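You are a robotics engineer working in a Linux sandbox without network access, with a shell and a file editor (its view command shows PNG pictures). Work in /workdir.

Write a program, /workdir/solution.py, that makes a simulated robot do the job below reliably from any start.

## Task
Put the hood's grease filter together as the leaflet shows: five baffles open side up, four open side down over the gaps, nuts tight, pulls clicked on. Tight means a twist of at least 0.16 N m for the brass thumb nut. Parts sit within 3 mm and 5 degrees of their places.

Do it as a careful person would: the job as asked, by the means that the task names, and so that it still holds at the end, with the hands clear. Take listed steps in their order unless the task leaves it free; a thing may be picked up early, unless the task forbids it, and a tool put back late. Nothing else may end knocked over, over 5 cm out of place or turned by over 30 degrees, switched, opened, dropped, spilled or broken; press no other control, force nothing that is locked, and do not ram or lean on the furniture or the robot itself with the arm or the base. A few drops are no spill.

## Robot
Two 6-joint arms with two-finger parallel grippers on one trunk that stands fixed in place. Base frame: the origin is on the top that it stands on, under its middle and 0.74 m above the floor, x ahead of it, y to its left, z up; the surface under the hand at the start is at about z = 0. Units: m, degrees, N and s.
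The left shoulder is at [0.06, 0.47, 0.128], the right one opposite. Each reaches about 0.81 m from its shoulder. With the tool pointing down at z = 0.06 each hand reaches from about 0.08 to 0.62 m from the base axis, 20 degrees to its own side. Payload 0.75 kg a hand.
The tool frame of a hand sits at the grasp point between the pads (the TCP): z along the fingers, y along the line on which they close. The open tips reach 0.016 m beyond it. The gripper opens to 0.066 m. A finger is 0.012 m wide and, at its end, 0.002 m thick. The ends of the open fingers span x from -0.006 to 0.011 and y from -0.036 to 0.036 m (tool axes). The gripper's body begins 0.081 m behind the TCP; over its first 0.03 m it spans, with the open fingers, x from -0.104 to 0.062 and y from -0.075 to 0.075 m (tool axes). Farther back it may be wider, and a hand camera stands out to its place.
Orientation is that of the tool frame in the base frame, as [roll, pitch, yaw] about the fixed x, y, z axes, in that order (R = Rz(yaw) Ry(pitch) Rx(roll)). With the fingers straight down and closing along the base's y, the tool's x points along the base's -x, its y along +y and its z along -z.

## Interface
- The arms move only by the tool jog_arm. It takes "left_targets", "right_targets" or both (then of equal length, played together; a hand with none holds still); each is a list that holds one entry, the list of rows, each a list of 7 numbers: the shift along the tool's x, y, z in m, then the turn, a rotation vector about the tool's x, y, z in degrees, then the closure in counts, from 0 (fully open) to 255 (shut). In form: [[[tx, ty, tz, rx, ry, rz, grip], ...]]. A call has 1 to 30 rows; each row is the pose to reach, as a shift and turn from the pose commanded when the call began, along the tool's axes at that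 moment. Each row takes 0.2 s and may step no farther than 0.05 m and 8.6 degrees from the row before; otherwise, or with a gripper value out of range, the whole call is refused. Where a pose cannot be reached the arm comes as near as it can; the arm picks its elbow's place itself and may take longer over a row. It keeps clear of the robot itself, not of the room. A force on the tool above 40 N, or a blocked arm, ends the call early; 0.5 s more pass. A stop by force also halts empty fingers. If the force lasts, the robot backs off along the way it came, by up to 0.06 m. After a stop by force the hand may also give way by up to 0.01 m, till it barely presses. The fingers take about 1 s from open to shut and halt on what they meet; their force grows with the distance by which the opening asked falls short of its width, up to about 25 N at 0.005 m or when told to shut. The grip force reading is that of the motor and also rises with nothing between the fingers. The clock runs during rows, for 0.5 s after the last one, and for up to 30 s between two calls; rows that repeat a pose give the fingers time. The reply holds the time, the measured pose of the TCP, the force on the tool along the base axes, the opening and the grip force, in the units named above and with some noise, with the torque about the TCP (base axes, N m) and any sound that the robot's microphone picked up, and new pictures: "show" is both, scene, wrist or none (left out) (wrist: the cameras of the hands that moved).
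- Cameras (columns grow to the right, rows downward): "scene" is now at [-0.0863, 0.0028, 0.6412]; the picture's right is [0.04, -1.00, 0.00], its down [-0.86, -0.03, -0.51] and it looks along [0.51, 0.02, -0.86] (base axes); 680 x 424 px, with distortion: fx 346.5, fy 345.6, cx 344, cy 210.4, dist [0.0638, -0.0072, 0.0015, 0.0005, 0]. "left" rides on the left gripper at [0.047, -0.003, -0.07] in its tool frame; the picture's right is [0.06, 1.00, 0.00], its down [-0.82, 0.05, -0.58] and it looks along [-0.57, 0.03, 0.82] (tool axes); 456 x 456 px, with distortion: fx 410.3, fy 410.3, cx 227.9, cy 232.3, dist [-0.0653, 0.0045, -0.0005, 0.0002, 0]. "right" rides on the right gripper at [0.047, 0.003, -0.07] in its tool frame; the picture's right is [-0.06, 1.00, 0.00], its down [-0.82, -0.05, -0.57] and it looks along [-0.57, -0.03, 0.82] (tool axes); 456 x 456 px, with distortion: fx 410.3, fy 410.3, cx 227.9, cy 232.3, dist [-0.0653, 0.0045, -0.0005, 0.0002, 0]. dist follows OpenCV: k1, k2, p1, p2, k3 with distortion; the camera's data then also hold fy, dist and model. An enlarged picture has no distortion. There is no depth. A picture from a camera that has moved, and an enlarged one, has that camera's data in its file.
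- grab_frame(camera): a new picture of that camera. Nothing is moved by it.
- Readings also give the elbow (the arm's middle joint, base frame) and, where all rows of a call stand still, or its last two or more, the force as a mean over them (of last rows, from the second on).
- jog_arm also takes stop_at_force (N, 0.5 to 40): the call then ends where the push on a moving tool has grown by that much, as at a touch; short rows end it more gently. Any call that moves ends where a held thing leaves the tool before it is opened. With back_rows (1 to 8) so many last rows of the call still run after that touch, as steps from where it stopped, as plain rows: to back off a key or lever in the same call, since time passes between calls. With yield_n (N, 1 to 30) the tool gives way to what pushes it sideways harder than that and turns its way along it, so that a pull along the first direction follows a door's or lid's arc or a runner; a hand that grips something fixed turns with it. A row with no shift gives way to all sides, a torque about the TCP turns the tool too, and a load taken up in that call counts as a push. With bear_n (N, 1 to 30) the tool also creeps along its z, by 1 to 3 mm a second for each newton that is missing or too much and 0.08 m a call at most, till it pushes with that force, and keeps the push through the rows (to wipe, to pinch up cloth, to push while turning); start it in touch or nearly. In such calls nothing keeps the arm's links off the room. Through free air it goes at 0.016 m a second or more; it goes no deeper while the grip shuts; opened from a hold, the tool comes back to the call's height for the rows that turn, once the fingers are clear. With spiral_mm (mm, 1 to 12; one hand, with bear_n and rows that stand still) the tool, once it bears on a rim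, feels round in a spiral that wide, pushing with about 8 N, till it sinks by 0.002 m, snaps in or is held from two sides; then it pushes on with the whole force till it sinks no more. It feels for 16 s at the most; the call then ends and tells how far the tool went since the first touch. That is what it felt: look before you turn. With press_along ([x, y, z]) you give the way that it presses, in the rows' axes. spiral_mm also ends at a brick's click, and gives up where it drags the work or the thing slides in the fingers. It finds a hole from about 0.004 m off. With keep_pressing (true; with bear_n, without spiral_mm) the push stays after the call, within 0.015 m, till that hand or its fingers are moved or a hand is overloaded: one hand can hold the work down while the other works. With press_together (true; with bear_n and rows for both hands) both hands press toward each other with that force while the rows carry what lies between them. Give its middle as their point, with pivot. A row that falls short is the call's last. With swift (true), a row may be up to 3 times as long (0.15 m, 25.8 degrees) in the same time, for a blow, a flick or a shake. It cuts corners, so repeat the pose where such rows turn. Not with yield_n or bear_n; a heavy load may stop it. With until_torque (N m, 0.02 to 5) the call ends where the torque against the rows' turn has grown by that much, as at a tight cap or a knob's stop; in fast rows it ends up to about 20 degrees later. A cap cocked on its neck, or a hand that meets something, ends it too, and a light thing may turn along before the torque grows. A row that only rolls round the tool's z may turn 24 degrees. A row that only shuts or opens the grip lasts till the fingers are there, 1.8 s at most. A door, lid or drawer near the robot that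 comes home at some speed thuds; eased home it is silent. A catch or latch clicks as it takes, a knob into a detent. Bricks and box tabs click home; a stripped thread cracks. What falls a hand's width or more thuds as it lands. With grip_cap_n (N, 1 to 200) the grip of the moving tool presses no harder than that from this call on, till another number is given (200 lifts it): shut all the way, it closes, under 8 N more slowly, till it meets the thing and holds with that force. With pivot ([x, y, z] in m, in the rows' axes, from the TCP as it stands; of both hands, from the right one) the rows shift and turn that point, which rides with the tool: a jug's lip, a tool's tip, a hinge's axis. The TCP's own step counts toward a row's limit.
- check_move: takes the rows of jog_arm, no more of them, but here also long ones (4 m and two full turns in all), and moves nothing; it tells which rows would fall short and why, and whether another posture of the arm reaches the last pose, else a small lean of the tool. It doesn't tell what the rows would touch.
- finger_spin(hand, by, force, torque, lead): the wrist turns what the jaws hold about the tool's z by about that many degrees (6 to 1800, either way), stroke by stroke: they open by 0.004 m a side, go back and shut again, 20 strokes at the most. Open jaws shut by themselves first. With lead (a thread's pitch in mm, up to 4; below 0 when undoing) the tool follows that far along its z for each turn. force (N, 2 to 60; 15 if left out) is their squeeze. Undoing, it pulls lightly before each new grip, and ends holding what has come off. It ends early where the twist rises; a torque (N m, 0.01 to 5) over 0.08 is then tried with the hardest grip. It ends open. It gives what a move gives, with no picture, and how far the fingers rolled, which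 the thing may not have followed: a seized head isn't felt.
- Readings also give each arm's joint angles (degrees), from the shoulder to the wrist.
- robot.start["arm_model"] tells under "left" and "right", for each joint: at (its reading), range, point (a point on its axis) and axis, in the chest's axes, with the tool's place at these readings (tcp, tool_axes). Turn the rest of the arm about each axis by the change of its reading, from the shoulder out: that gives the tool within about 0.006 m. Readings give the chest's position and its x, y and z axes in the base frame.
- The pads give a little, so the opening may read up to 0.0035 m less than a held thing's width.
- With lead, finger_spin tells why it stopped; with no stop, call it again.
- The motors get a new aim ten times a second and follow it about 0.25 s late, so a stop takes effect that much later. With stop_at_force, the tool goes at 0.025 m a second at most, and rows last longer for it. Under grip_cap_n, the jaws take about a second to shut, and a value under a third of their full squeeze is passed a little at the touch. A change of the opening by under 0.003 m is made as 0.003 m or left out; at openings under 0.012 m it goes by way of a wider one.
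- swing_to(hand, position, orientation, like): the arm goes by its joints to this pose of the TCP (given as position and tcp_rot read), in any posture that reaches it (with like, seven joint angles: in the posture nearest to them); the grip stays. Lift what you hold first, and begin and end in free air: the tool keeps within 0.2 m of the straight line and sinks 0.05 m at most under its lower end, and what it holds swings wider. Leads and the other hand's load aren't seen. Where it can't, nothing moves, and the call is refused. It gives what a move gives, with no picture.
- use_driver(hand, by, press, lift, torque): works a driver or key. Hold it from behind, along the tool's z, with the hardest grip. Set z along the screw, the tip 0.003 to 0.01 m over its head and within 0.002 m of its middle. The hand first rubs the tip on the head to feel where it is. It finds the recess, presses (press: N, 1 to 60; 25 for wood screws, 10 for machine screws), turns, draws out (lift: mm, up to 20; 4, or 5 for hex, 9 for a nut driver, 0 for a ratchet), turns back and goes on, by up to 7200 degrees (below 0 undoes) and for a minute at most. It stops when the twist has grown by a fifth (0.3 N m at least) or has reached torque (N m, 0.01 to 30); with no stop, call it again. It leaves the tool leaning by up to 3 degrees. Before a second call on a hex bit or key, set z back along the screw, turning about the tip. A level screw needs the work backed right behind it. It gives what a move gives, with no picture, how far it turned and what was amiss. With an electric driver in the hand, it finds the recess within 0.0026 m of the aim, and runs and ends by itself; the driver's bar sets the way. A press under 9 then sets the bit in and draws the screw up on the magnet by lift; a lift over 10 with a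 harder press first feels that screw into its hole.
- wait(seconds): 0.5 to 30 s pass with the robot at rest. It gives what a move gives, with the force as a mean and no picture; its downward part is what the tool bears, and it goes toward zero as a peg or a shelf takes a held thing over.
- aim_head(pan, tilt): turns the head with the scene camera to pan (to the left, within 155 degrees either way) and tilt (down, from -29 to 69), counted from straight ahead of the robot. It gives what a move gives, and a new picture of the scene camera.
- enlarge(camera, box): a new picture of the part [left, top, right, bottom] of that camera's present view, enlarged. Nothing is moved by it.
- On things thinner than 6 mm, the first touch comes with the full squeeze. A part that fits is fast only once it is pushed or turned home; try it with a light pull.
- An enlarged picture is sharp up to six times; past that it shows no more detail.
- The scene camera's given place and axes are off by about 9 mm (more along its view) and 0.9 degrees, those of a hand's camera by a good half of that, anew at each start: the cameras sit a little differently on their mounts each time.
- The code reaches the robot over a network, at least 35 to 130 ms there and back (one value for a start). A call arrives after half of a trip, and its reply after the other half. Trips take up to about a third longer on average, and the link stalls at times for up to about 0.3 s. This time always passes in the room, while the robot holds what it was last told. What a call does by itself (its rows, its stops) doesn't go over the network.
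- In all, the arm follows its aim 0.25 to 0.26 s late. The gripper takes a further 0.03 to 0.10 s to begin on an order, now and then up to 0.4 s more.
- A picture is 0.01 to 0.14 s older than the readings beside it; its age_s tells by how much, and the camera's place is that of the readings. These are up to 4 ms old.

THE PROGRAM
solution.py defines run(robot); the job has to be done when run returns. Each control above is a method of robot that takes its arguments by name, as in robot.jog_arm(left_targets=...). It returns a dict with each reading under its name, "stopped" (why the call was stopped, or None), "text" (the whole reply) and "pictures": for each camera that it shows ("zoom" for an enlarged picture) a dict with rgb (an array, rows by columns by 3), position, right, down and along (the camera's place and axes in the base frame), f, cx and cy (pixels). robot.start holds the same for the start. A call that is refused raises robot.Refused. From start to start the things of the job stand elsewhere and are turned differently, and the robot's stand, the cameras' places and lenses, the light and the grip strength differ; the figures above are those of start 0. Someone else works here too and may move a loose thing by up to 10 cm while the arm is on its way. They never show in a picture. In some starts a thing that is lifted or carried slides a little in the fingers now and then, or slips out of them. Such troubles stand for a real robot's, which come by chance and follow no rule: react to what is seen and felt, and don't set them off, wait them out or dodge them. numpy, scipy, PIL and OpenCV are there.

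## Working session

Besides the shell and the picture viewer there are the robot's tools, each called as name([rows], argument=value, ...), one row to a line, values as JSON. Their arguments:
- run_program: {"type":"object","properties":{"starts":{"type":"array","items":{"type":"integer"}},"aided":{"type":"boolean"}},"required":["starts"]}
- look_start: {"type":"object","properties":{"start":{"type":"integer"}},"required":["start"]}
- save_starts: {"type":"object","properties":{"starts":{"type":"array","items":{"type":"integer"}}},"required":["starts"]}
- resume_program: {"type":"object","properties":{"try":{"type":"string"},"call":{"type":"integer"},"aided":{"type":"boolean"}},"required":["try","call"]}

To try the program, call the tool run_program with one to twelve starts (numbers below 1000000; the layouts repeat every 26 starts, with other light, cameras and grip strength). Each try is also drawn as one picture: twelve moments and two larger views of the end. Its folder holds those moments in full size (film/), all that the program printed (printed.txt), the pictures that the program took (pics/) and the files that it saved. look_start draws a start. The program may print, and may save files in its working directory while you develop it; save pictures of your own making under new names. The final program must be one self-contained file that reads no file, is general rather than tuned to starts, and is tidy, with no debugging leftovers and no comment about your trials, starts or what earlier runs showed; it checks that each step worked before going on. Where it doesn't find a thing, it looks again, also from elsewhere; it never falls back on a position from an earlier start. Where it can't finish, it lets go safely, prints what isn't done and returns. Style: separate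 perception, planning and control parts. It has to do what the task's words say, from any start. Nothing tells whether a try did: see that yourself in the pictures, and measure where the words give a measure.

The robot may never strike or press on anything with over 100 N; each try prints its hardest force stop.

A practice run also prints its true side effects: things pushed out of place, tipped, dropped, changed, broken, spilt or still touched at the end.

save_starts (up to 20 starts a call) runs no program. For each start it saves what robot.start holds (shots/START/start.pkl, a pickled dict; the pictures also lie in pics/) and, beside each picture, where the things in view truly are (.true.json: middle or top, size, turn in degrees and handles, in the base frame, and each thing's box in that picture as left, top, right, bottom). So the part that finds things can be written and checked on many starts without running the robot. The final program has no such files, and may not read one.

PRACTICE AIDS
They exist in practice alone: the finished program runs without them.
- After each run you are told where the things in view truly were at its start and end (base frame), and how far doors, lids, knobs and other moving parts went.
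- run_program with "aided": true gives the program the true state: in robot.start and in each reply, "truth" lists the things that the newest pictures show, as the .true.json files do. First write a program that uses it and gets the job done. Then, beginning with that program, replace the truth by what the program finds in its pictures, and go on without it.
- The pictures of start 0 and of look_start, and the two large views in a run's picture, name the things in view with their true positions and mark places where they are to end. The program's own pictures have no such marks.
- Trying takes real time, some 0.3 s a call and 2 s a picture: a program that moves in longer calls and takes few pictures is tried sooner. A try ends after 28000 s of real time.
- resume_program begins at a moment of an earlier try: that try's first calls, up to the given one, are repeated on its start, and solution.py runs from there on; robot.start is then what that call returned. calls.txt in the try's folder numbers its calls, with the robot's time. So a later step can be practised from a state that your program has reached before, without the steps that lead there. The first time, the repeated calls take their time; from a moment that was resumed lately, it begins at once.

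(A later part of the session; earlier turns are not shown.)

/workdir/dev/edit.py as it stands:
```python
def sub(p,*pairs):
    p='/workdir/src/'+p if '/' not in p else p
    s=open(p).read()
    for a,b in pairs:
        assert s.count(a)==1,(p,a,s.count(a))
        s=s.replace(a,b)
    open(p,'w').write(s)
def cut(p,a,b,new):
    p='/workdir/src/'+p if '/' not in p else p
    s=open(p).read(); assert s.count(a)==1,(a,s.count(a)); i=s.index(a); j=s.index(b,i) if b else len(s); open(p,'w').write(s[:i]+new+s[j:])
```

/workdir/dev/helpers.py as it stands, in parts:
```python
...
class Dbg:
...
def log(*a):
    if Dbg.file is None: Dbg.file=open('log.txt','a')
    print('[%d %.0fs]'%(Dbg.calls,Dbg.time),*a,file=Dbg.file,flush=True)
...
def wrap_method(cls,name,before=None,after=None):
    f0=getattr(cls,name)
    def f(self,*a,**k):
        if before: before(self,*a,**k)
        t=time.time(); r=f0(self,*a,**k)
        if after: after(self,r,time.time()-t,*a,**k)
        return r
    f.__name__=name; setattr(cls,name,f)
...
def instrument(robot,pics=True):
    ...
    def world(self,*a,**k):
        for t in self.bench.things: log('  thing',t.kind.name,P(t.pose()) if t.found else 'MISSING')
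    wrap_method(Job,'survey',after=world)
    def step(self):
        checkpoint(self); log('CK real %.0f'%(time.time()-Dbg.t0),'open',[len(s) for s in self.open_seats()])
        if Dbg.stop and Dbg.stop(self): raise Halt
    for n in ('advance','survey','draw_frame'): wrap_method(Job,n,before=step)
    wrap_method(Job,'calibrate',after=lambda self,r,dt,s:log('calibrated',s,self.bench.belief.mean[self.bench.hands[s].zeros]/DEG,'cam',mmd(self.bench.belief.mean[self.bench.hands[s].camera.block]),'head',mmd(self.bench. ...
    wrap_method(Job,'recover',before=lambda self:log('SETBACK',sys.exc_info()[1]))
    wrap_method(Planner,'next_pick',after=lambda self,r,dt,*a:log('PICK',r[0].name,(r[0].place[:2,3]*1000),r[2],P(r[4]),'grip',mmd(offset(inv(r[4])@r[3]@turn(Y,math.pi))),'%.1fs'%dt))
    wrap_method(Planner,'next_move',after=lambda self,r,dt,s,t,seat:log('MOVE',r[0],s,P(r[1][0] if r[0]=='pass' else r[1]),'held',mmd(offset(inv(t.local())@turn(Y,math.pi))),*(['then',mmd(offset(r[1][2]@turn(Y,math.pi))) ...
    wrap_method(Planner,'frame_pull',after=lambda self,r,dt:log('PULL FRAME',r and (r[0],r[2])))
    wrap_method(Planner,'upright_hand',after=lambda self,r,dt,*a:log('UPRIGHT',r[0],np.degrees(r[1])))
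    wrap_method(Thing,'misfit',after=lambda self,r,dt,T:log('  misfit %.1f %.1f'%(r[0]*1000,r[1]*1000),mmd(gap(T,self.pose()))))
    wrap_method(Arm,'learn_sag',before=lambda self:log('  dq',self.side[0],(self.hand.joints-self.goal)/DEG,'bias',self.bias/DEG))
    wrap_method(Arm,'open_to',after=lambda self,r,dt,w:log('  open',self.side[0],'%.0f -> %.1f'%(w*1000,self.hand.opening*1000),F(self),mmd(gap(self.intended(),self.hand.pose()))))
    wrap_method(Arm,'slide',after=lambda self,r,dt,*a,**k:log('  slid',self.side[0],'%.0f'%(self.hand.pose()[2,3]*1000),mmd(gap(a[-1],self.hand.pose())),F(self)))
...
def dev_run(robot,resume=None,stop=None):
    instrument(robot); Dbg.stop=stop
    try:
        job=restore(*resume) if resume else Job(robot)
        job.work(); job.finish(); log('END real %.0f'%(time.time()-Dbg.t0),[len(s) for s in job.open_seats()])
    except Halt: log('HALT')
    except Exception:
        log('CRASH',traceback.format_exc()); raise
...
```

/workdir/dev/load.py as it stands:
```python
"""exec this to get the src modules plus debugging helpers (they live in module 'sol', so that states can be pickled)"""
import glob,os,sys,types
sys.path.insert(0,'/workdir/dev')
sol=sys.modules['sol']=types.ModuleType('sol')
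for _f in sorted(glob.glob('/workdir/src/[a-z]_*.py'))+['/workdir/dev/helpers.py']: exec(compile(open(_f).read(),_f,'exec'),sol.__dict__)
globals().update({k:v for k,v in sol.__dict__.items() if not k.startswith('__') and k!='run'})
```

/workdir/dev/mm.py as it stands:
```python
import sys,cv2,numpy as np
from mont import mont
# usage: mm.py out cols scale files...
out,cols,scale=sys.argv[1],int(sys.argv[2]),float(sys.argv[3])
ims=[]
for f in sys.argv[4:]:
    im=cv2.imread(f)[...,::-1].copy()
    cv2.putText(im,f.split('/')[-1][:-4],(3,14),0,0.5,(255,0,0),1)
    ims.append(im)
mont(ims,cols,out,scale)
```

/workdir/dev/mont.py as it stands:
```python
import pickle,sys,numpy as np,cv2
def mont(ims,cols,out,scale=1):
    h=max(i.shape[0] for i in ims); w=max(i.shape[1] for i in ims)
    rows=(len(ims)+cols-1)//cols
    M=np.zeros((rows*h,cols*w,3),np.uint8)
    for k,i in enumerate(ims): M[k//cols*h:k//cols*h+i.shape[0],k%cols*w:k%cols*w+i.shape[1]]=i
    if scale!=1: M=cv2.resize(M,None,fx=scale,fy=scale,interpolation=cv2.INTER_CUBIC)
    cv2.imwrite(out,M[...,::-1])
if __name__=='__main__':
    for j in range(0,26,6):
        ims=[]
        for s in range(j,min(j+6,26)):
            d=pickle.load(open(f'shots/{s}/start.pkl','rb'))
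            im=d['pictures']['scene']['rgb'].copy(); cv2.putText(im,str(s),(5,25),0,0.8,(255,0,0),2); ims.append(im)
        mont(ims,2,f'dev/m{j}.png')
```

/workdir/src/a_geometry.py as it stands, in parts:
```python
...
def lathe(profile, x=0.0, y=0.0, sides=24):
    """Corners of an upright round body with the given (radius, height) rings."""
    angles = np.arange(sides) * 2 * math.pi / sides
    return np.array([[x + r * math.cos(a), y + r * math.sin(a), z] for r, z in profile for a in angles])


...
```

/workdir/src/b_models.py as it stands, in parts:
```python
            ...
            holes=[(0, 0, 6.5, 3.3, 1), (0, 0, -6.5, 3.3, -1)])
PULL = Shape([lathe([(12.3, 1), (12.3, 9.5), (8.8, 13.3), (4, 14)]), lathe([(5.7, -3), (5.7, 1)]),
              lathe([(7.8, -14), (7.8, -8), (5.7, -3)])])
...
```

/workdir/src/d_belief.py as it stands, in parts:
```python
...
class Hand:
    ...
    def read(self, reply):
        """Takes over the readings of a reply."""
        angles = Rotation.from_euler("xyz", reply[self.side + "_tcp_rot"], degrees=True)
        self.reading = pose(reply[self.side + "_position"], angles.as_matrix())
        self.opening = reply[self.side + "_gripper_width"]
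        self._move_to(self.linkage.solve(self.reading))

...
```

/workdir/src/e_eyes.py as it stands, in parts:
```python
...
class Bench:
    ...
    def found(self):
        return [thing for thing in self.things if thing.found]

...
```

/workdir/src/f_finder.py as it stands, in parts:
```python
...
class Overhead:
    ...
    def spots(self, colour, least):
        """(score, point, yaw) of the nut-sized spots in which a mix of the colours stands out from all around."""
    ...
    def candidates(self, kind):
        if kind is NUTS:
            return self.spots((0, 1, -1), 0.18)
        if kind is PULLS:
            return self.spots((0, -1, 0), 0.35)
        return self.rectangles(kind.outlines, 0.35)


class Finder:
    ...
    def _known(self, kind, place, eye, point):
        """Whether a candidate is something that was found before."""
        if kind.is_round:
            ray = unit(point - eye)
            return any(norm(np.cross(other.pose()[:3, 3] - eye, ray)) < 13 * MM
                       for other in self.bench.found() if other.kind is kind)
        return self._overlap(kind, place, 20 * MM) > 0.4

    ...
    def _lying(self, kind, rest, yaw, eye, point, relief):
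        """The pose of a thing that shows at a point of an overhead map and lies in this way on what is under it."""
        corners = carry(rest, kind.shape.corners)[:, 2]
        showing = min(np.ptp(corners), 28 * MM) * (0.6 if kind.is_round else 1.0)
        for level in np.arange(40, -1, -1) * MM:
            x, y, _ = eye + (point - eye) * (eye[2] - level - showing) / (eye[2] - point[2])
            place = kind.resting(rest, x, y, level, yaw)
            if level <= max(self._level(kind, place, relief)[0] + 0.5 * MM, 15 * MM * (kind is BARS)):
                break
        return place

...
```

run_program(starts=[0,27,28,30])

```text
start 0: the program ran to its end; ended at 133 s after 91 calls; force stops 0; side effects: none; picture: runs/023_start0/film.png
truly, at the start (base frame, m): filter frame middle [0.37, 0.07, 0.025], turned -90.0 degrees; filter baffle middle [0.33, 0.511, 0.016], turned 90.0 degrees; filter baffle middle [0.33, 0.453, 0.016], turned 90.0 degrees; filter baffle middle [0.33, 0.395, 0.016], turned -90.0 degrees; filter baffle middle [0.33, 0.337, 0.016], turned 90.0 degrees; filter baffle middle [0.33, 0.279, 0.016], turned -90.0 degrees; filter baffle middle [0.323, -0.12, 0.016], turned 90.0 degrees; filter baffle middle [0.323, -0.176, 0.016], turned -90.0 degrees; filter baffle middle [0.323, -0.232, 0.016], turned 90.0 degrees; filter baffle middle [0.324, -0.288, 0.016], turned 90.0 degrees; blue clamp bar middle [0.493, 0.395, 0.021], turned -90.0 degrees; blue clamp bar middle [0.486, -0.245, 0.021], turned -90.0 degrees; black pull middle [0.39, -0.34, 0.023], turned 90.0 degrees; black pull middle [0.071, -0.299, 0.014], turned -29.0 degrees; brass thumb nut middle [0.279, -0.489, 0.007], turned -25.0 degrees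; brass thumb nut middle [0.115, -0.09, 0.007], turned -2.0 degrees
truly, at the end (base frame, m): filter frame middle [0.327, 0.075, 0.025], turned -89.0 degrees; filter baffle middle [0.33, 0.511, 0.016], turned 90.0 degrees; filter baffle middle [0.33, 0.453, 0.016], turned 90.0 degrees; filter baffle middle [0.33, 0.395, 0.016], turned -90.0 degrees; filter baffle middle [0.33, 0.337, 0.016], turned 90.0 degrees; filter baffle middle [0.33, 0.279, 0.016], turned -90.0 degrees; filter baffle middle [0.323, -0.12, 0.016], turned 90.0 degrees; filter baffle middle [0.323, -0.176, 0.016], turned -90.0 degrees; filter baffle middle [0.323, -0.232, 0.016], turned 90.0 degrees; filter baffle middle [0.324, -0.288, 0.016], turned 90.0 degrees; blue clamp bar middle [0.493, 0.395, 0.021], turned -90.0 degrees; blue clamp bar middle [0.486, -0.245, 0.021], turned -90.0 degrees; black pull middle [0.39, -0.34, 0.023], turned 90.0 degrees; black pull middle [0.071, -0.299, 0.014], turned -29.0 degrees; brass thumb nut middle [0.279, -0.489, 0.007], turned -25.0 degrees; brass thumb nut middle [0.115, -0.09, 0.007], turned -2.0 degrees

start 27: the program ran to its end; ended at 112 s after 74 calls; force stops 0; side effects: none; picture: runs/023_start27/film.png
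truly, at the start (base frame, m): filter frame middle [0.37, -0.13, 0.025], turned -90.0 degrees; filter baffle middle [0.33, 0.311, 0.016], turned 90.0 degrees; filter baffle middle [0.33, 0.253, 0.016], turned 90.0 degrees; filter baffle middle [0.33, 0.195, 0.016], turned -90.0 degrees; filter baffle middle [0.33, 0.137, 0.016], turned 90.0 degrees; filter baffle middle [0.33, 0.079, 0.016], turned -90.0 degrees; filter baffle middle [0.33, -0.329, 0.016], turned 90.0 degrees; filter baffle middle [0.33, -0.385, 0.016], turned -90.0 degrees; filter baffle middle [0.33, -0.441, 0.016], turned 90.0 degrees; filter baffle middle [0.33, -0.497, 0.016], turned 90.0 degrees; blue clamp bar middle [0.493, 0.195, 0.021], turned -90.0 degrees; blue clamp bar middle [0.493, -0.455, 0.021], turned -90.0 degrees; black pull middle [0.396, -0.549, 0.023], turned 90.0 degrees; black pull middle [0.288, -0.654, 0.014], turned 52.0 degrees; brass thumb nut middle [0.209, -0.563, 0.011], turned 142.0 degrees; brass thumb nut middle [0.134, -0.307, 0.007], turned -162.0 degrees
truly, at the end (base frame, m): filter frame middle [0.33, -0.134, 0.025], turned -91.0 degrees; filter baffle middle [0.33, 0.311, 0.016], turned 90.0 degrees; filter baffle middle [0.33, 0.253, 0.016], turned 90.0 degrees; filter baffle middle [0.33, 0.195, 0.016], turned -90.0 degrees; filter baffle middle [0.33, 0.137, 0.016], turned 90.0 degrees; filter baffle middle [0.33, 0.079, 0.016], turned -90.0 degrees; filter baffle middle [0.33, -0.329, 0.016], turned 90.0 degrees; filter baffle middle [0.33, -0.385, 0.016], turned -90.0 degrees; filter baffle middle [0.33, -0.441, 0.016], turned 90.0 degrees; filter baffle middle [0.33, -0.497, 0.016], turned 90.0 degrees; blue clamp bar middle [0.493, 0.195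, 0.021], turned -90.0 degrees; black pull middle [0.396, -0.549, 0.023], turned 90.0 degrees; black pull middle [0.288, -0.654, 0.014], turned 52.0 degrees; brass thumb nut middle [0.209, -0.563, 0.011], turned 142.0 degrees; brass thumb nut middle [0.134, -0.307, 0.007], turned -162.0 degrees; brass thumb nut middle [0.568, -0.436, 0.007], turned -139.0 degrees

start 28: the program ran to its end; ended at 110 s after 74 calls; force stops 0; side effects: none; picture: runs/023_start28/film.png
truly, at the start (base frame, m): filter frame middle [0.37, 0.07, 0.025], turned -90.0 degrees; filter baffle middle [0.33, 0.511, 0.016], turned 90.0 degrees; filter baffle middle [0.33, 0.453, 0.016], turned 90.0 degrees; filter baffle middle [0.33, 0.395, 0.016], turned -90.0 degrees; filter baffle middle [0.33, 0.337, 0.016], turned 90.0 degrees; filter baffle middle [0.33, 0.279, 0.016], turned -90.0 degrees; filter baffle middle [0.33, -0.129, 0.016], turned 90.0 degrees; filter baffle middle [0.092, -0.199, 0.007], turned 0.0 degrees; filter baffle middle [0.33, -0.241, 0.016], turned 90.0 degrees; filter baffle middle [0.33, -0.297, 0.016], turned 90.0 degrees; blue clamp bar middle [0.493, 0.395, 0.021], turned -90.0 degrees; blue clamp bar middle [0.493, -0.255, 0.021], turned -90.0 degrees; black pull middle [0.396, -0.349, 0.023], turned 90.0 degrees; black pull middle [0.293, -0.383, 0.023], turned -72.0 degrees; brass thumb nut middle [0.609, -0.25, 0.007], turned 144.0 degrees; brass thumb nut middle [0.225, -0.437, 0.007], turned 141.0 degrees
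truly, at the end (base frame, m): filter frame middle [0.328, 0.075, 0.025], turned -89.0 degrees; filter baffle middle [0.33, 0.511, 0.016], turned 90.0 degrees; filter baffle middle [0.33, 0.453, 0.016], turned 90.0 degrees; filter baffle middle [0.33, 0.395, 0.016], turned -90.0 degrees; filter baffle middle [0.33, 0.337, 0.016], turned 90.0 degrees; filter baffle middle [0.33, 0.279, 0.016], turned -90.0 degrees; filter baffle middle [0.33, -0.129, 0.016], turned 90.0 degrees; filter baffle middle [0.092, -0.199, 0.007], turned 0.0 degrees; filter baffle middle [0.33, -0.241, 0.016], turned 90.0 degrees; filter baffle middle [0.33, -0.297, 0.016], turned 90.0 degrees; blue clamp bar middle [0.493, 0.395, 0.021], turned -90.0 degrees; blue clamp bar middle [0.493, -0.255, 0.021], turned -90.0 degrees; black pull middle [0.396, -0.349, 0.023], turned 90.0 degrees; black pull middle [0.293, -0.383, 0.023], turned -72.0 degrees; brass thumb nut middle [0.609, -0.25, 0.007], turned 144.0 degrees; brass thumb nut middle [0.225, -0.437, 0.007], turned 141.0 degrees

start 30: the program ran to its end; ended at 106 s after 72 calls; force stops 0; side effects: none; picture: runs/023_start30/film.png
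truly, at the start (base frame, m): filter frame middle [0.33, -0.036, 0.025], turned -88.0 degrees; filter baffle middle [0.28, 0.411, 0.016], turned 90.0 degrees; filter baffle middle [0.28, 0.353, 0.016], turned 90.0 degrees; filter baffle middle [0.28, 0.295, 0.016], turned -90.0 degrees; filter baffle middle [0.28, 0.237, 0.016], turned 90.0 degrees; filter baffle middle [0.28, 0.179, 0.016], turned -90.0 degrees; filter baffle middle [0.28, -0.229, 0.016], turned 90.0 degrees; filter baffle middle [0.28, -0.285, 0.016], turned -90.0 degrees; filter baffle middle [0.28, -0.341, 0.016], turned 90.0 degrees; filter baffle middle [0.28, -0.397, 0.016], turned 90.0 degrees; blue clamp bar middle [0.443, 0.295, 0.021], turned -90.0 degrees; blue clamp bar middle [0.443, -0.355, 0.021], turned -90.0 degrees; black pull middle [0.346, -0.449, 0.023], turned 90.0 degrees; black pull middle [0.518, -0.315, 0.014], turned 8.0 degrees; brass thumb nut middle [0.24, -0.57, 0.007], turned -103.0 degrees; brass thumb nut middle [0.384, -0.6, 0.007], turned 169.0 degrees
truly, at the end (base frame, m): filter frame middle [0.313, -0.041, 0.025], turned -88.0 degrees; filter baffle middle [0.28, 0.411, 0.016], turned 90.0 degrees; filter baffle middle [0.28, 0.353, 0.016], turned 90.0 degrees; filter baffle middle [0.28, 0.295, 0.016], turned -90.0 degrees; filter baffle middle [0.28, 0.237, 0.016], turned 90.0 degrees; filter baffle middle [0.28, 0.179, 0.016], turned -90.0 degrees; filter baffle middle [0.28, -0.229, 0.016], turned 90.0 degrees; filter baffle middle [0.28, -0.285, 0.016], turned -90.0 degrees; filter baffle middle [0.28, -0.341, 0.016], turned 90.0 degrees; filter baffle middle [0.28, -0.397, 0.016], turned 90.0 degrees; blue clamp bar middle [0.443, 0.295, 0.021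], turned -90.0 degrees; black pull middle [0.346, -0.449, 0.023], turned 90.0 degrees; black pull middle [0.518, -0.315, 0.014], turned 8.0 degrees; brass thumb nut middle [0.24, -0.57, 0.007], turned -103.0 degrees; brass thumb nut middle [0.045, -0.304, 0.007], turned 42.0 degrees; brass thumb nut middle [0.541, -0.374, 0.007], turned -169.0 degrees
```

```bash
cd /workdir; cut -c1-200 runs/023_start0/log.txt | head -230
```

```text
[6 10s]   try frame (377 65 0.0 yaw 0.0 tilt 0.0)
[6 10s]     ok H frame 0.84 ext 287 u 0.9 [-1.4 -0.8  1.7 -0.4 -0.1  0.4] of 0.84 (#0)
[8 13s]     ok H leaflet 0.56 ext 47 u 2.3 [15.7 -0.9  1.4 -0.   2.7  0.3] of 0.56 (#0)
[10 18s]     ok w fingers 0.94 ext 29 u 1.6 [ 3.2  2.4  1.9 -0.1 -0.1  0.1] of 0.94 (#0)
[10 18s]     ok w frame 0.84 ext 293 u 1.7 [ 4.4  2.  -2.9  1.5 -0.7 -5.1] of 0.84 (#0)
[12 21s]     ok w fingers 0.89 ext 33 u 0.8 [ 0.   0.   0.   0.  -0.1  0. ] of 0.89 (#0)
[12 21s]     ok w frame 0.81 ext 277 u 1.6 [ 1.1 -0.2  0.3 -0.2 -0.4 -0.2] of 0.81 (#0)
[14 24s]     ok w frame 0.81 ext 220 u 1.7 [-0.3 -0.3  1.   0.  -0.1  0.2] of 0.81 (#0)
[16 28s]     ok w frame 0.82 ext 266 u 2.0 [-0.  -1.1  0.1 -0.2 -0.2 -0.3] of 0.82 (#0)
[18 32s]     ok w frame 0.84 ext 232 u 0.9 [ 0.4 -0.2  0.5 -0.1 -0.1  0.1] of 0.84 (#0)
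[18 32s] calibrated left [ 0.49  0.07 -1.07 -1.92 -0.15 -4.7 ] cam [-2.3  4.1  0.2  0.3 -0.2 -0.1] head [-0.7  2.5  0.  -0.1 -0.2  0.6]
[22 42s]     ok w fingers 0.78 ext 30 u 3.0 [-6.6 -6.8 -1.   0.2 -0.2  0.1] of 0.78 (#0)
[22 42s]     ok w frame 0.80 ext 289 u 2.8 [ 24.7 -10.1  -5.8  -4.1  -4.8   2.1] of 0.80 (#0)
[24 45s]     ok w fingers 0.75 ext 32 u 1.3 [ 0.1 -0.1 -0.2 -0.1 -0.1 -0.2] of 0.75 (#0)
[24 45s]     ok w frame 0.80 ext 296 u 0.7 [ 0.5  0.6  0.8  0.1 -0.  -0.1] of 0.80 (#0)
[26 48s]     ok w frame 0.83 ext 190 u 1.6 [-0.2  1.3  0.7  0.  -0.3  0.2] of 0.83 (#0)
[28 52s]     ok w frame 0.81 ext 268 u 0.9 [ 0.5  0.2 -0.3  0.1 -0.1 -0. ] of 0.81 (#0)
[30 56s]     ok w frame 0.79 ext 224 u 1.4 [-0.3 -0.9 -1.  -0.   0.1 -0.2] of 0.79 (#0)
[30 56s] calibrated right [-1.86 -0.26 -0.83  6.5  -0.73  2.02] cam [ 6.5 -5.6 -3.   0.5 -0.   0.1] head [-1.6  1.5  0.9 -0.1 -0.4  0.3]
[30 56s] CK real 86 open [5, 4, 2, 4, 2]
[46 77s]   try clamp bar (503 404 18.0 yaw -90.0 tilt 0.0)
[46 77s]     ok H bar 0.96 ext 80 u 1.6 [ 6.  -3.9  4.2 -0.   0.   0.3] of 0.96 (#0)
[48 79s]   try clamp bar (494 -247 18.0 yaw -90.0 tilt 0.0)
[48 79s]     ok H bar 0.97 ext 79 u 1.3 [-0.2 -2.3  5.4 -0.  -0.   1. ] of 0.97 (#0)
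[49 79s]   try mat (369 -248 0.0 yaw 0.0 tilt 0.0)
[49 79s]     ok H mat 0.98 ext 66 u 1.4 [-2.7  0.1  0.7 -0.1  0.1  0.7] of 0.98 (#0)
[51 89s]   try mat (377 402 0.0 yaw 0.0 tilt 0.0)
[51 89s]     ok H mat 0.81 ext 64 u 0.8 [-4.9 -1.6 -0.   0.  -0.   0.1] of 0.81 (#0)
[53 97s]   try baffle (315 -178 16.0 yaw 0.0 tilt 0.0)
[53 97s]     ok H baffle 0.89 ext 127 u 2.3 [11.9  0.1  0.2 -0.  -0.   0.5] of 0.89 0.61 (#0)
[54 97s]   try baffle (327 -235 16.0 yaw 0.0 tilt 0.0)
[54 97s]     ok H baffle 0.86 ext 107 u 0.9 [-1.4 -0.7 -0.2 -0.   0.1 -0.4] of 0.62 0.86 (#1)
[55 97s]   try baffle (315 -123 16.0 yaw 0.0 tilt 0.0)
[55 97s]     ok H baffle 0.83 ext 105 u 1.9 [ 9.3 -0.7 -0.2  0.   0.  -0.5] of 0.61 0.83 (#1)
[56 97s]   try baffle (329 -290 16.0 yaw 0.0 tilt 0.0)
[56 97s]     ok H baffle 0.85 ext 93 u 1.0 [-3.2  0.4 -0.2 -0.   0.  -0.4] of 0.66 0.85 (#1)
[57 97s]   try baffle (326 342 16.0 yaw 0.0 tilt 0.0)
[57 97s]     ok H baffle 0.87 ext 90 u 1.6 [ 3.4  7.6  0.1 -0.   0.  -0.3] of 0.68 0.87 (#1)
[58 97s]   try baffle (324 284 16.0 yaw 0.0 tilt 0.0)
[58 97s]     ok H baffle 0.89 ext 126 u 1.5 [ 5.1 -6.3 -0.2 -0.  -0.   0.3] of 0.89 0.68 (#0)
[60 101s]   try baffle (324 459 16.0 yaw 0.0 tilt 0.0)
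[60 101s]     ok H baffle 0.83 ext 101 u 1.9 [ 6.8  3.  -0.5 -0.   0.1 -0.4] of 0.64 0.83 (#1)
[61 101s]   try baffle (324 518 16.0 yaw 0.0 tilt 0.0)
[61 101s]     ok H baffle 0.87 ext 101 u 1.8 [ 5.7  4.9 -0.3  0.   0.1 -0.4] of 0.63 0.87 (#1)
[62 101s]   try baffle (323 400 16.0 yaw 0.0 tilt 0.0)
[62 101s]     ok H baffle 0.85 ext 129 u 1.6 [ 7.5 -3.   0.1  0.  -0.   0.3] of 0.85 0.61 (#0)
[64 104s]   try thumb nut (625 -289 6.5 yaw 0.0 tilt 0.0)
[64 104s]     ok H nut 0.88 ext 84 u 1.8 [-0.9  5.1 -0.2  0.4  1.4  0. ] of 0.88 0.56 0.59 0.59 0.74 0.76 0.78 0.72 0.59 0.58 (#0)
[65 104s]   try thumb nut (401 -512 6.5 yaw 0.0 tilt 0.0)
[65 104s]     ok H nut 0.86 ext 90 u 1.7 [-3.6  3.4 -0.4  1.1  0.9 -0.1] of 0.86 0.57 0.37 0.70 0.68 0.68 0.69 0.75 0.38 0.57 (#0)
[66 104s]   try thumb nut (282 -494 6.5 yaw 0.0 tilt 0.0)
[66 104s]     ok H nut 0.85 ext 93 u 1.9 [-0.3  4.3 -0.4  1.2  1.1 -0. ] of 0.85 0.48 0.50 0.65 0.65 0.59 0.68 0.70 0.38 0.38 (#0)
[68 106s]   try thumb nut (122 -89 6.5 yaw 0.0 tilt 0.0)
[68 106s]     ok H nut 0.75 ext 98 u 1.5 [-6.3 -0.5 -0.5  0.4  0.3  0. ] of 0.75 0.34 0.73 0.71 0.68 0.59 0.62 0.51 0.69 0.76 (#0)
[69 106s]   try pull (385 -333 23.0 yaw 0.0 tilt 0.0)
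[69 106s]     ok H pull 0.82 ext 91 u 2.7 [ 8.9 -5.5  0.   1.   1.4  0. ] of 0.82 0.43 0.46 0.34 0.36 0.45 0.43 0.41 0.32 0.63 (#0)
[70 106s]   try pull (69 -298 14.0 yaw 0.0 tilt 0.0)
[70 106s]     NO H pull 0.68 ext 92 u 2.1 [ 4.3 -0.3 -0.4  1.7  0.9  0. ] of 0.68 0.38 0.43 0.47 0.38 0.42 0.42 0.28 0.32 0.46 (#0)
[71 106s]   try pull (211 -109 23.0 yaw 0.0 tilt 0.0)
[71 106s]     NO H pull 0.41 ext 92 u 0.9 [1.6 3.5 0.1 0.1 0.4 0. ] of 0.41 0.36 0.43 0.35 0.43 0.21 0.43 0.35 0.41 0.29 (#0)
[72 106s]   try pull (461 -109 23.0 yaw 0.0 tilt 0.0)
[72 106s]     NO H pull 0.41 ext 92 u 2.6 [  3.2   8.7   4.7  -2.8 -12.9  -1.7] of 0.26 0.38 0.40 0.36 0.31 0.41 0.37 0.37 0.44 0.31 (#5)
[73 106s]   try pull (465 -372 23.0 yaw 0.0 tilt 0.0)
[73 106s]     NO H pull 0.39 ext 105 u 2.1 [ 2.3  0.2 -8.4  0.1  9.6  4.8] of 0.27 0.20 0.39 0.26 0.35 0.33 0.35 0.19 0.33 0.27 (#2)
[75 110s]   try pull (468 520 23.0 yaw 0.0 tilt 0.0)
[75 110s]     NO H pull 0.54 ext 72 u 2.9 [  0.8  -2.3   5.6 -16.5 -23.8   5. ] of 0.28 0.32 0.42 0.41 0.39 0.25 0.54 0.48 0.40 0.08 (#6)
[76 110s]   try pull (473 259 23.0 yaw 0.0 tilt 0.0)
[76 110s]     NO H pull 0.46 ext 101 u 3.2 [-2.5  9.1  4.1 -6.6 23.4 -0.2] of 0.43 0.38 0.34 0.32 0.41 0.40 0.35 0.39 0.46 0.36 (#8)
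[78 114s]   try pull (271 -482 23.0 yaw 0.0 tilt 0.0)
[78 114s]     ok H pull 0.74 ext 83 u 3.6 [ -1.4   5.5  -0.2 -17.7 -16.1   0. ] of 0.74 0.55 0.45 0.34 0.54 0.54 0.58 0.35 0.41 0.45 (#0)
[78 114s]   thing frame (371 72 -0.0 yaw 0.3 tilt 0.1)
[78 114s]   thing leaflet (545 72 -0.0 yaw 0.4 tilt 2.9)
[78 114s]   thing clamp bar (494 398 20.4 yaw -89.7 tilt 0.0)
[78 114s]   thing clamp bar (488 -244 21.1 yaw -89.3 tilt 0.0)
[78 114s]   thing mat (363 -245 0.0 yaw 0.6 tilt 0.0)
[78 114s]   thing mat (368 398 -0.0 yaw 0.2 tilt 0.0)
[78 114s]   thing baffle (325 -175 16.1 yaw 0.7 tilt 0.0)
[78 114s]   thing baffle (325 -231 16.1 yaw 0.6 tilt 180.0)
[78 114s]   thing baffle (323 -119 16.1 yaw 0.6 tilt 180.0)
[78 114s]   thing baffle (326 -288 16.1 yaw 0.6 tilt 180.0)
[78 114s]   thing baffle (328 338 16.1 yaw 0.4 tilt 180.0)
[78 114s]   thing baffle (329 280 16.0 yaw 0.4 tilt 0.0)
[78 114s]   thing baffle (330 456 16.2 yaw 0.4 tilt 180.0)
[78 114s]   thing baffle (330 514 16.2 yaw 0.4 tilt 180.0)
[78 114s]   thing baffle (331 398 16.2 yaw 0.3 tilt 0.0)
[78 114s]   thing thumb nut (624 -285 6.4 yaw 0.0 tilt 1.4)
[78 114s]   thing thumb nut (398 -509 6.4 yaw 0.0 tilt 1.4)
[78 114s]   thing thumb nut (282 -490 6.3 yaw 0.0 tilt 1.6)
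[78 114s]   thing thumb nut (116 -90 6.3 yaw 0.0 tilt 0.5)
[78 114s]   thing pull (394 -339 23.1 yaw 0.0 tilt 1.7)
[78 114s]   thing pull (269 -477 22.8 yaw 2.5 tilt 23.9)
[78 114s] CK real 222 open [5, 4, 2, 4, 2]
[78 114s] PULL FRAME ('left', np.float64(0.04))
[81 120s]     ok w frame 0.81 ext 213 u 1.2 [ 1.  -1.2  0.8 -0.1 -0.2 -0.1] of 0.81 0.81 (#0)
[82 122s]   slid l 36 [ 2.3 -1.   0.7 -0.1 -0.3  0.1] [ 1. -1.  3.]
[83 124s]   open l 0 -> 37.7 [ 1. -2.  5.] [ 0.4 -1.6  0.  -0.2 -0.1  0.1]
[84 126s]   slid l 35 [13.7  3.  -0.1  0.2 -0.4  0.6] [ 6. -6. -2.]
[85 127s]   slid l 35 [11.7  2.5  0.   0.4 -0.4  0.9] [ 6. -5. -4.]
[86 128s]   slid l 35 [-0.9 -0.5 -0.   0.2  0.1 -0. ] [-3.  6. -2.]
[87 129s]   open l 54 -> 54.6 [-2.  5. -1.] [ 0.3 -0.3  0.2  0.2  0.1 -0.1]
[88 131s]   slid l 105 [-0.4 -0.2 -0.1  0.2  0.2 -0.1] [ 0. -1. -4.]
[90 133s]     ok H frame 0.89 ext 219 u 0.7 [-0.4  0.7 -0.2  0.  -0.   0.7] of 0.89 0.87 (#0)
[91 133s]     ok w frame 0.82 ext 213 u 0.9 [-0.3  1.1 -0.2  0.1  0.   0.1] of 0.82 0.82 (#0)
[91 133s] CK real 257 open [5, 4, 2, 4, 2]
[91 133s] HALT
```

View /workdir/runs/023_start0/film.png

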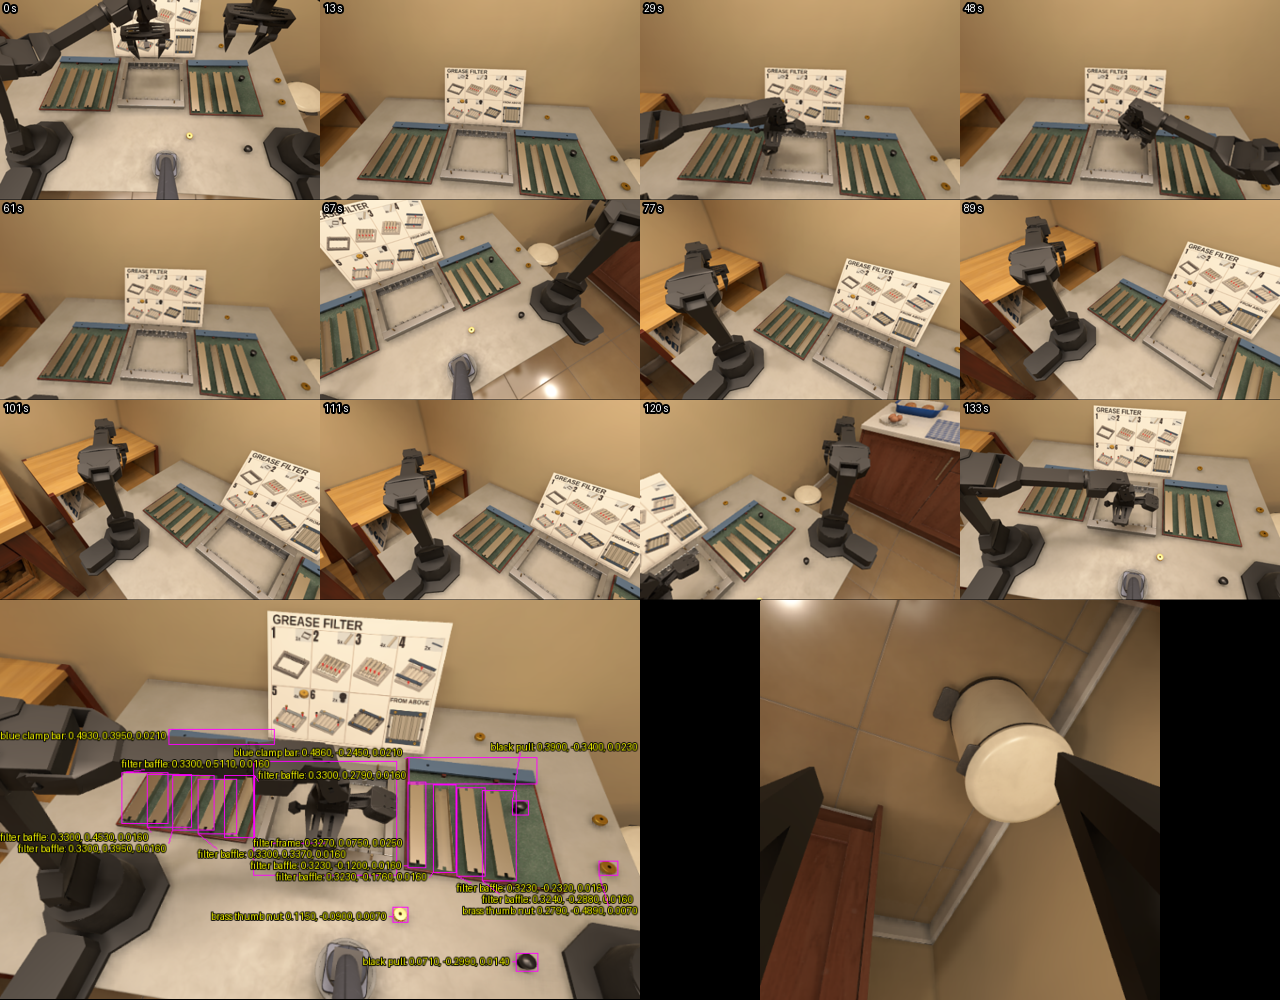

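```bash
cd /workdir; for s in 27 28 30; do echo == $s; grep -E "nut|pull|leaflet|calibrated|fingers|CK|SETB|NO" runs/023_start$s/log.txt | grep -v "try" | cut -c1-170; done
```

```text
== 27
[8 11s]     ok H leaflet 0.62 ext 47 u 2.4 [13.7  2.2  1.3  0.2  2.9 -0.7] of 0.62 (#0)
[11 17s]     ok w fingers 0.95 ext 28 u 1.9 [-1.4 -1.9 -4.8 -0.2 -0.1  0.4] of 0.95 (#0)
[13 19s]     ok w fingers 0.96 ext 31 u 1.1 [-0.   0.1  0.   0.1 -0.1  0.1] of 0.96 (#0)
[19 31s] calibrated left [ 0.51 -0.15 -0.88 -3.54 -1.31 -3.48] cam [ 1.2 -3.7  3.1  0.1  0.4 -0.5] head [ 2.1  4.   0.1  0.3 -0.4  0.4]
[23 42s]     ok w fingers 0.93 ext 29 u 2.2 [-5.2 -0.8 -3.7  0.  -0.4 -0. ] of 0.93 (#0)
[25 45s]     ok w fingers 0.72 ext 32 u 1.1 [ 0.1 -0.1  0.  -0.1 -0.1 -0.1] of 0.72 (#0)
[31 56s] calibrated right [-0.52 -0.06 -0.37 -0.04 -0.3   0.05] cam [ 0.9 -5.6 -0.   0.6 -0.2  0.1] head [ 2.2  2.9  1.1  0.3 -0.6  0.1]
[31 56s] CK real 89 open [5, 4, 2, 4, 2]
[54 66s]     NO H baffle 0.61 ext 105 u 1.2 [ 3.1 -0.6 -0.1 -0.  -0.   2. ] of 0.61 0.54 (#0)
[58 66s]     ok H nut 0.89 ext 85 u 1.4 [-3.1 -1.5 -0.2  0.7  1.  -0. ] of 0.89 0.65 0.70 0.59 0.71 0.71 0.72 0.62 0.33 0.68 (#0)
[59 66s]     ok H nut 0.96 ext 96 u 0.9 [-2.3 -1.2 -0.4  0.5  0.3  0. ] of 0.96 0.40 0.74 0.60 0.61 0.61 0.59 0.61 0.78 0.92 (#0)
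[60 66s]     ok H nut 0.85 ext 89 u 1.3 [-0.8  6.3 -1.9 -1.2  2.2  1.7] of 0.47 0.43 0.45 0.60 0.57 0.64 0.85 0.73 0.43 0.63 (#6)
[61 66s]     ok H pull 0.74 ext 87 u 3.2 [  8.2 -11.4   0.3   1.4   0.7   0.1] of 0.74 0.38 0.49 0.35 0.49 0.51 0.39 0.28 0.49 0.53 (#0)
[62 66s]     ok H pull 0.78 ext 92 u 3.1 [  8.8 -11.    0.2   1.    1.    0. ] of 0.78 0.43 0.41 0.38 0.58 0.60 0.51 0.44 0.46 0.62 (#0)
[62 66s]   thing leaflet (540 -131 -0.1 yaw -0.5 tilt 2.8)
[62 66s]   thing thumb nut (563 -439 6.4 yaw 0.0 tilt 1.2)
[62 66s]   thing thumb nut (130 -308 6.3 yaw 0.0 tilt 0.6)
[62 66s]   thing thumb nut (203 -564 11.6 yaw -177.2 tilt 57.1)
[62 66s]   thing thumb nut MISSING
[62 66s]   thing pull (283 -657 14.1 yaw 0.0 tilt 1.6)
[62 66s]   thing pull (392 -552 23.2 yaw 0.0 tilt 1.4)
[62 66s] CK real 186 open [5, 4, 2, 4, 2]
[74 112s] CK real 222 open [5, 4, 2, 4, 2]
== 28
[7 10s]     ok H leaflet 0.60 ext 47 u 1.7 [15.1  2.1  0.1 -0.   1.8  0.5] of 0.60 (#0)
[9 16s]     ok w fingers 0.97 ext 26 u 2.8 [ -0.1  -0.1 -11.7   0.1  -0.2  -0. ] of 0.97 (#0)
[11 18s]     ok w fingers 0.81 ext 29 u 0.9 [ 0.   0.1  0.1  0.1 -0.   0. ] of 0.81 (#0)
[17 30s] calibrated left [-0.45  0.44 -0.64  2.26  0.38  1.23] cam [-0.  -6.6  9.5  0.1  0.1  0.1] head [ -2.1  -0.2 -10.    0.9   0.1   0.7]
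[21 40s]     ok w fingers 0.96 ext 30 u 1.6 [-4.5  2.8  1.2  0.1 -0.2 -0.2] of 0.96 (#0)
[23 43s]     ok w fingers 0.81 ext 33 u 1.5 [ 0.   0.1  0.   0.1 -0.1  0.2] of 0.81 (#0)
[29 54s] calibrated right [ 1.06  0.29 -0.76 -2.12  0.84 -1.31] cam [-3.3 -2.3 -3.4  0.3  0.1  0.1] head [-2.  -0.9 -9.6  0.9  0.1  0.7]
[29 54s] CK real 83 open [5, 4, 2, 4, 2]
[53 66s]     NO H baffle 0.67 ext 91 u 1.0 [-3.1 -4.6 -0.1  0.   0.  -0.1] of 0.63 0.67 (#1)
[57 66s]     ok H nut 0.91 ext 83 u 1.6 [-3.4 -6.6 -0.1  0.3  0.8 -0.1] of 0.91 0.64 0.75 0.75 0.81 0.79 0.84 0.83 0.73 0.76 (#0)
[58 66s]     ok H nut 0.89 ext 82 u 1.3 [-0.3 -3.1 -0.1  0.3  1.1 -0. ] of 0.89 0.63 0.71 0.68 0.87 0.82 0.83 0.80 0.78 0.70 (#0)
[59 66s]     ok H nut 0.87 ext 85 u 1.4 [ 0.1 -5.1 -0.1  0.6  0.7  0. ] of 0.87 0.55 0.42 0.70 0.74 0.78 0.73 0.72 0.21 0.55 (#0)
[60 66s]     ok H nut 0.89 ext 88 u 1.2 [-1.4 -4.2 -0.1  0.7  0.5 -0. ] of 0.89 0.56 0.70 0.70 0.75 0.73 0.79 0.69 0.37 0.45 (#0)
[61 66s]     ok H pull 0.83 ext 91 u 3.4 [  9.4 -12.6   0.2   0.8   1.1   0. ] of 0.83 0.51 0.60 0.50 0.46 0.58 0.52 0.49 0.49 0.67 (#0)
[62 66s]     ok H pull 0.83 ext 93 u 3.3 [  7.8 -12.9   0.2   1.    1.1   0. ] of 0.83 0.53 0.51 0.42 0.56 0.55 0.59 0.50 0.49 0.64 (#0)
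[62 66s]   thing leaflet (538 67 -0.1 yaw -0.2 tilt 1.9)
[62 66s]   thing thumb nut (599 -357 6.4 yaw 0.0 tilt 0.8)
[62 66s]   thing thumb nut (603 -250 6.4 yaw 0.0 tilt 1.1)
[62 66s]   thing thumb nut (286 -458 6.4 yaw 0.0 tilt 0.9)
[62 66s]   thing thumb nut (216 -436 6.4 yaw 0.0 tilt 0.8)
[62 66s]   thing pull (389 -349 23.1 yaw 0.0 tilt 1.4)
[62 66s]   thing pull (285 -383 23.1 yaw 0.0 tilt 1.5)
[62 66s] CK real 185 open [5, 4, 2, 4, 2]
[74 109s] CK real 218 open [5, 4, 2, 4, 2]
== 30
[7 7s]     ok H leaflet 0.57 ext 46 u 1.6 [5.  6.3 0.1 0.  2.2 0. ] of 0.57 (#0)
[10 15s]     ok w fingers 0.93 ext 32 u 1.9 [-7.3  1.6  7.4  0.1 -0.  -0. ] of 0.93 (#0)
[12 18s]     ok w fingers 0.80 ext 34 u 0.7 [ 0.   0.  -0.   0.1 -0.   0. ] of 0.80 (#0)
[18 29s] calibrated left [-0.04 -0.26 -0.74 -0.17  0.5  -0.31] cam [ -1.7  -1.8 -10.2  -0.    0.3   0. ] head [ 0.3  3.6 25.1  0.4 -0.5  0.4]
[21 39s]     ok w fingers 0.94 ext 28 u 1.9 [ 0.4 -5.1 -3.4  0.2 -0.1 -0.1] of 0.94 (#0)
[23 41s]     ok w fingers 0.85 ext 32 u 0.6 [-0.   0.1 -0.1  0.   0.   0. ] of 0.85 (#0)
[29 53s] calibrated right [ 0.42  0.33 -0.58 -2.33  0.65  0.9 ] cam [ 4.8 -2.   2.9 -0.   0.2  0.1] head [ 1.5  2.9 25.6  0.4 -0.5  0.3]
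[29 53s] CK real 82 open [5, 4, 2, 4, 2]
[55 63s]     ok H nut 0.88 ext 83 u 1.4 [-4.  -1.8 -0.1  1.   0.5 -0.1] of 0.88 0.66 0.43 0.80 0.79 0.75 0.74 0.60 0.64 0.73 (#0)
[56 63s]     ok H nut 0.89 ext 83 u 1.3 [-2.7  0.7 -0.1  0.6  1.  -0. ] of 0.89 0.66 0.72 0.64 0.79 0.76 0.79 0.75 0.62 0.75 (#0)
[57 63s]     ok H nut 0.87 ext 83 u 1.2 [-1.7 -1.2 -0.2  1.   0.5 -0. ] of 0.87 0.60 0.61 0.74 0.73 0.74 0.72 0.72 0.49 0.53 (#0)
[58 63s]     ok H nut 0.86 ext 92 u 0.9 [-1.8 -1.7 -0.3  0.5  0.3 -0. ] of 0.86 0.40 0.83 0.67 0.60 0.59 0.66 0.57 0.88 0.81 (#0)
[59 63s]     ok H pull 0.83 ext 89 u 2.8 [  7.4 -10.6   0.2   0.8   0.9   0. ] of 0.83 0.50 0.55 0.47 0.59 0.65 0.53 0.41 0.44 0.55 (#0)
[60 63s]     ok H pull 0.83 ext 85 u 2.3 [ 3.3 -8.9  0.1  0.6  1.3 -0. ] of 0.83 0.54 0.63 0.37 0.55 0.54 0.57 0.51 0.46 0.63 (#0)
[60 63s]   thing leaflet (492 -31 -0.2 yaw -0.0 tilt 2.3)
[60 63s]   thing thumb nut (381 -601 6.4 yaw 0.0 tilt 1.1)
[60 63s]   thing thumb nut (539 -375 6.4 yaw 0.0 tilt 1.1)
[60 63s]   thing thumb nut (237 -570 6.4 yaw 0.0 tilt 1.1)
[60 63s]   thing thumb nut (42 -303 6.4 yaw 0.0 tilt 0.6)
[60 63s]   thing pull (344 -450 23.1 yaw 0.0 tilt 1.2)
[60 63s]   thing pull (517 -316 14.1 yaw 0.0 tilt 1.4)
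[60 63s] CK real 179 open [5, 4, 2, 4, 2]
[72 106s] CK real 211 open [5, 4, 2, 4, 2]
```

```bash
cd /workdir/dev; r=../runs/023_start0/fits; python mm.py a.png 3 0.66 $r/0008.jpg $r/0064.jpg $r/0068.jpg $r/0069.jpg $r/0070.jpg $r/0078.jpg
```

```text
(no output)
```

View /workdir/dev/a.png

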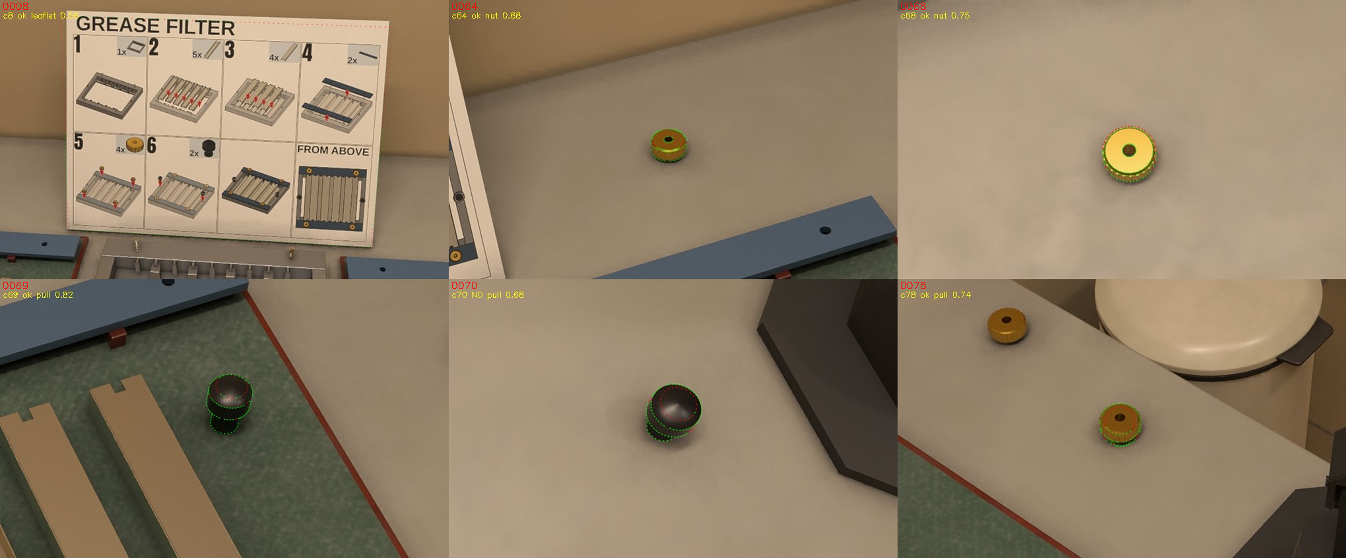

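```bash
cd /workdir/dev; python - <<'E'
from edit import *
sub('b_models.py',("lathe([(12.3, 1), (12.3, 9.5), (8.8, 13.3), (4, 14)])","lathe([(12.3, 1), (12.3, 9.5), (10, 12.3), (7, 13.6), (3, 14)])"))
sub('f_finder.py',("return self.spots((0, -1, 0), 0.35)","return self.spots((0, -2, 1), 0.35)"),
("for other in self.bench.found() if other.kind is kind)","for other in self.bench.found() if other.kind.is_round)"),
("showing = min(np.ptp(corners), 28 * MM) * (0.6 if kind.is_round else 1.0)","showing = 9 * MM if kind.is_round else min(np.ptp(corners), 28 * MM)"))
sub('/workdir/dev/helpers.py',("wrap_method(Job,'recover',before=lambda self:log('SETBACK',sys.exc_info()[1]))","wrap_method(Job,'recover',before=lambda self:(log('SETBACK',sys.exc_info()[1]),setattr(Dbg,'n',Dbg.n+1)))"))
E
cat > ../solution.py <<'E'
exec(open('/workdir/dev/load.py').read())
def run(robot):
    dev_run(robot,stop=lambda job:Dbg.n>=3)
E
```

```text
(no output)
```

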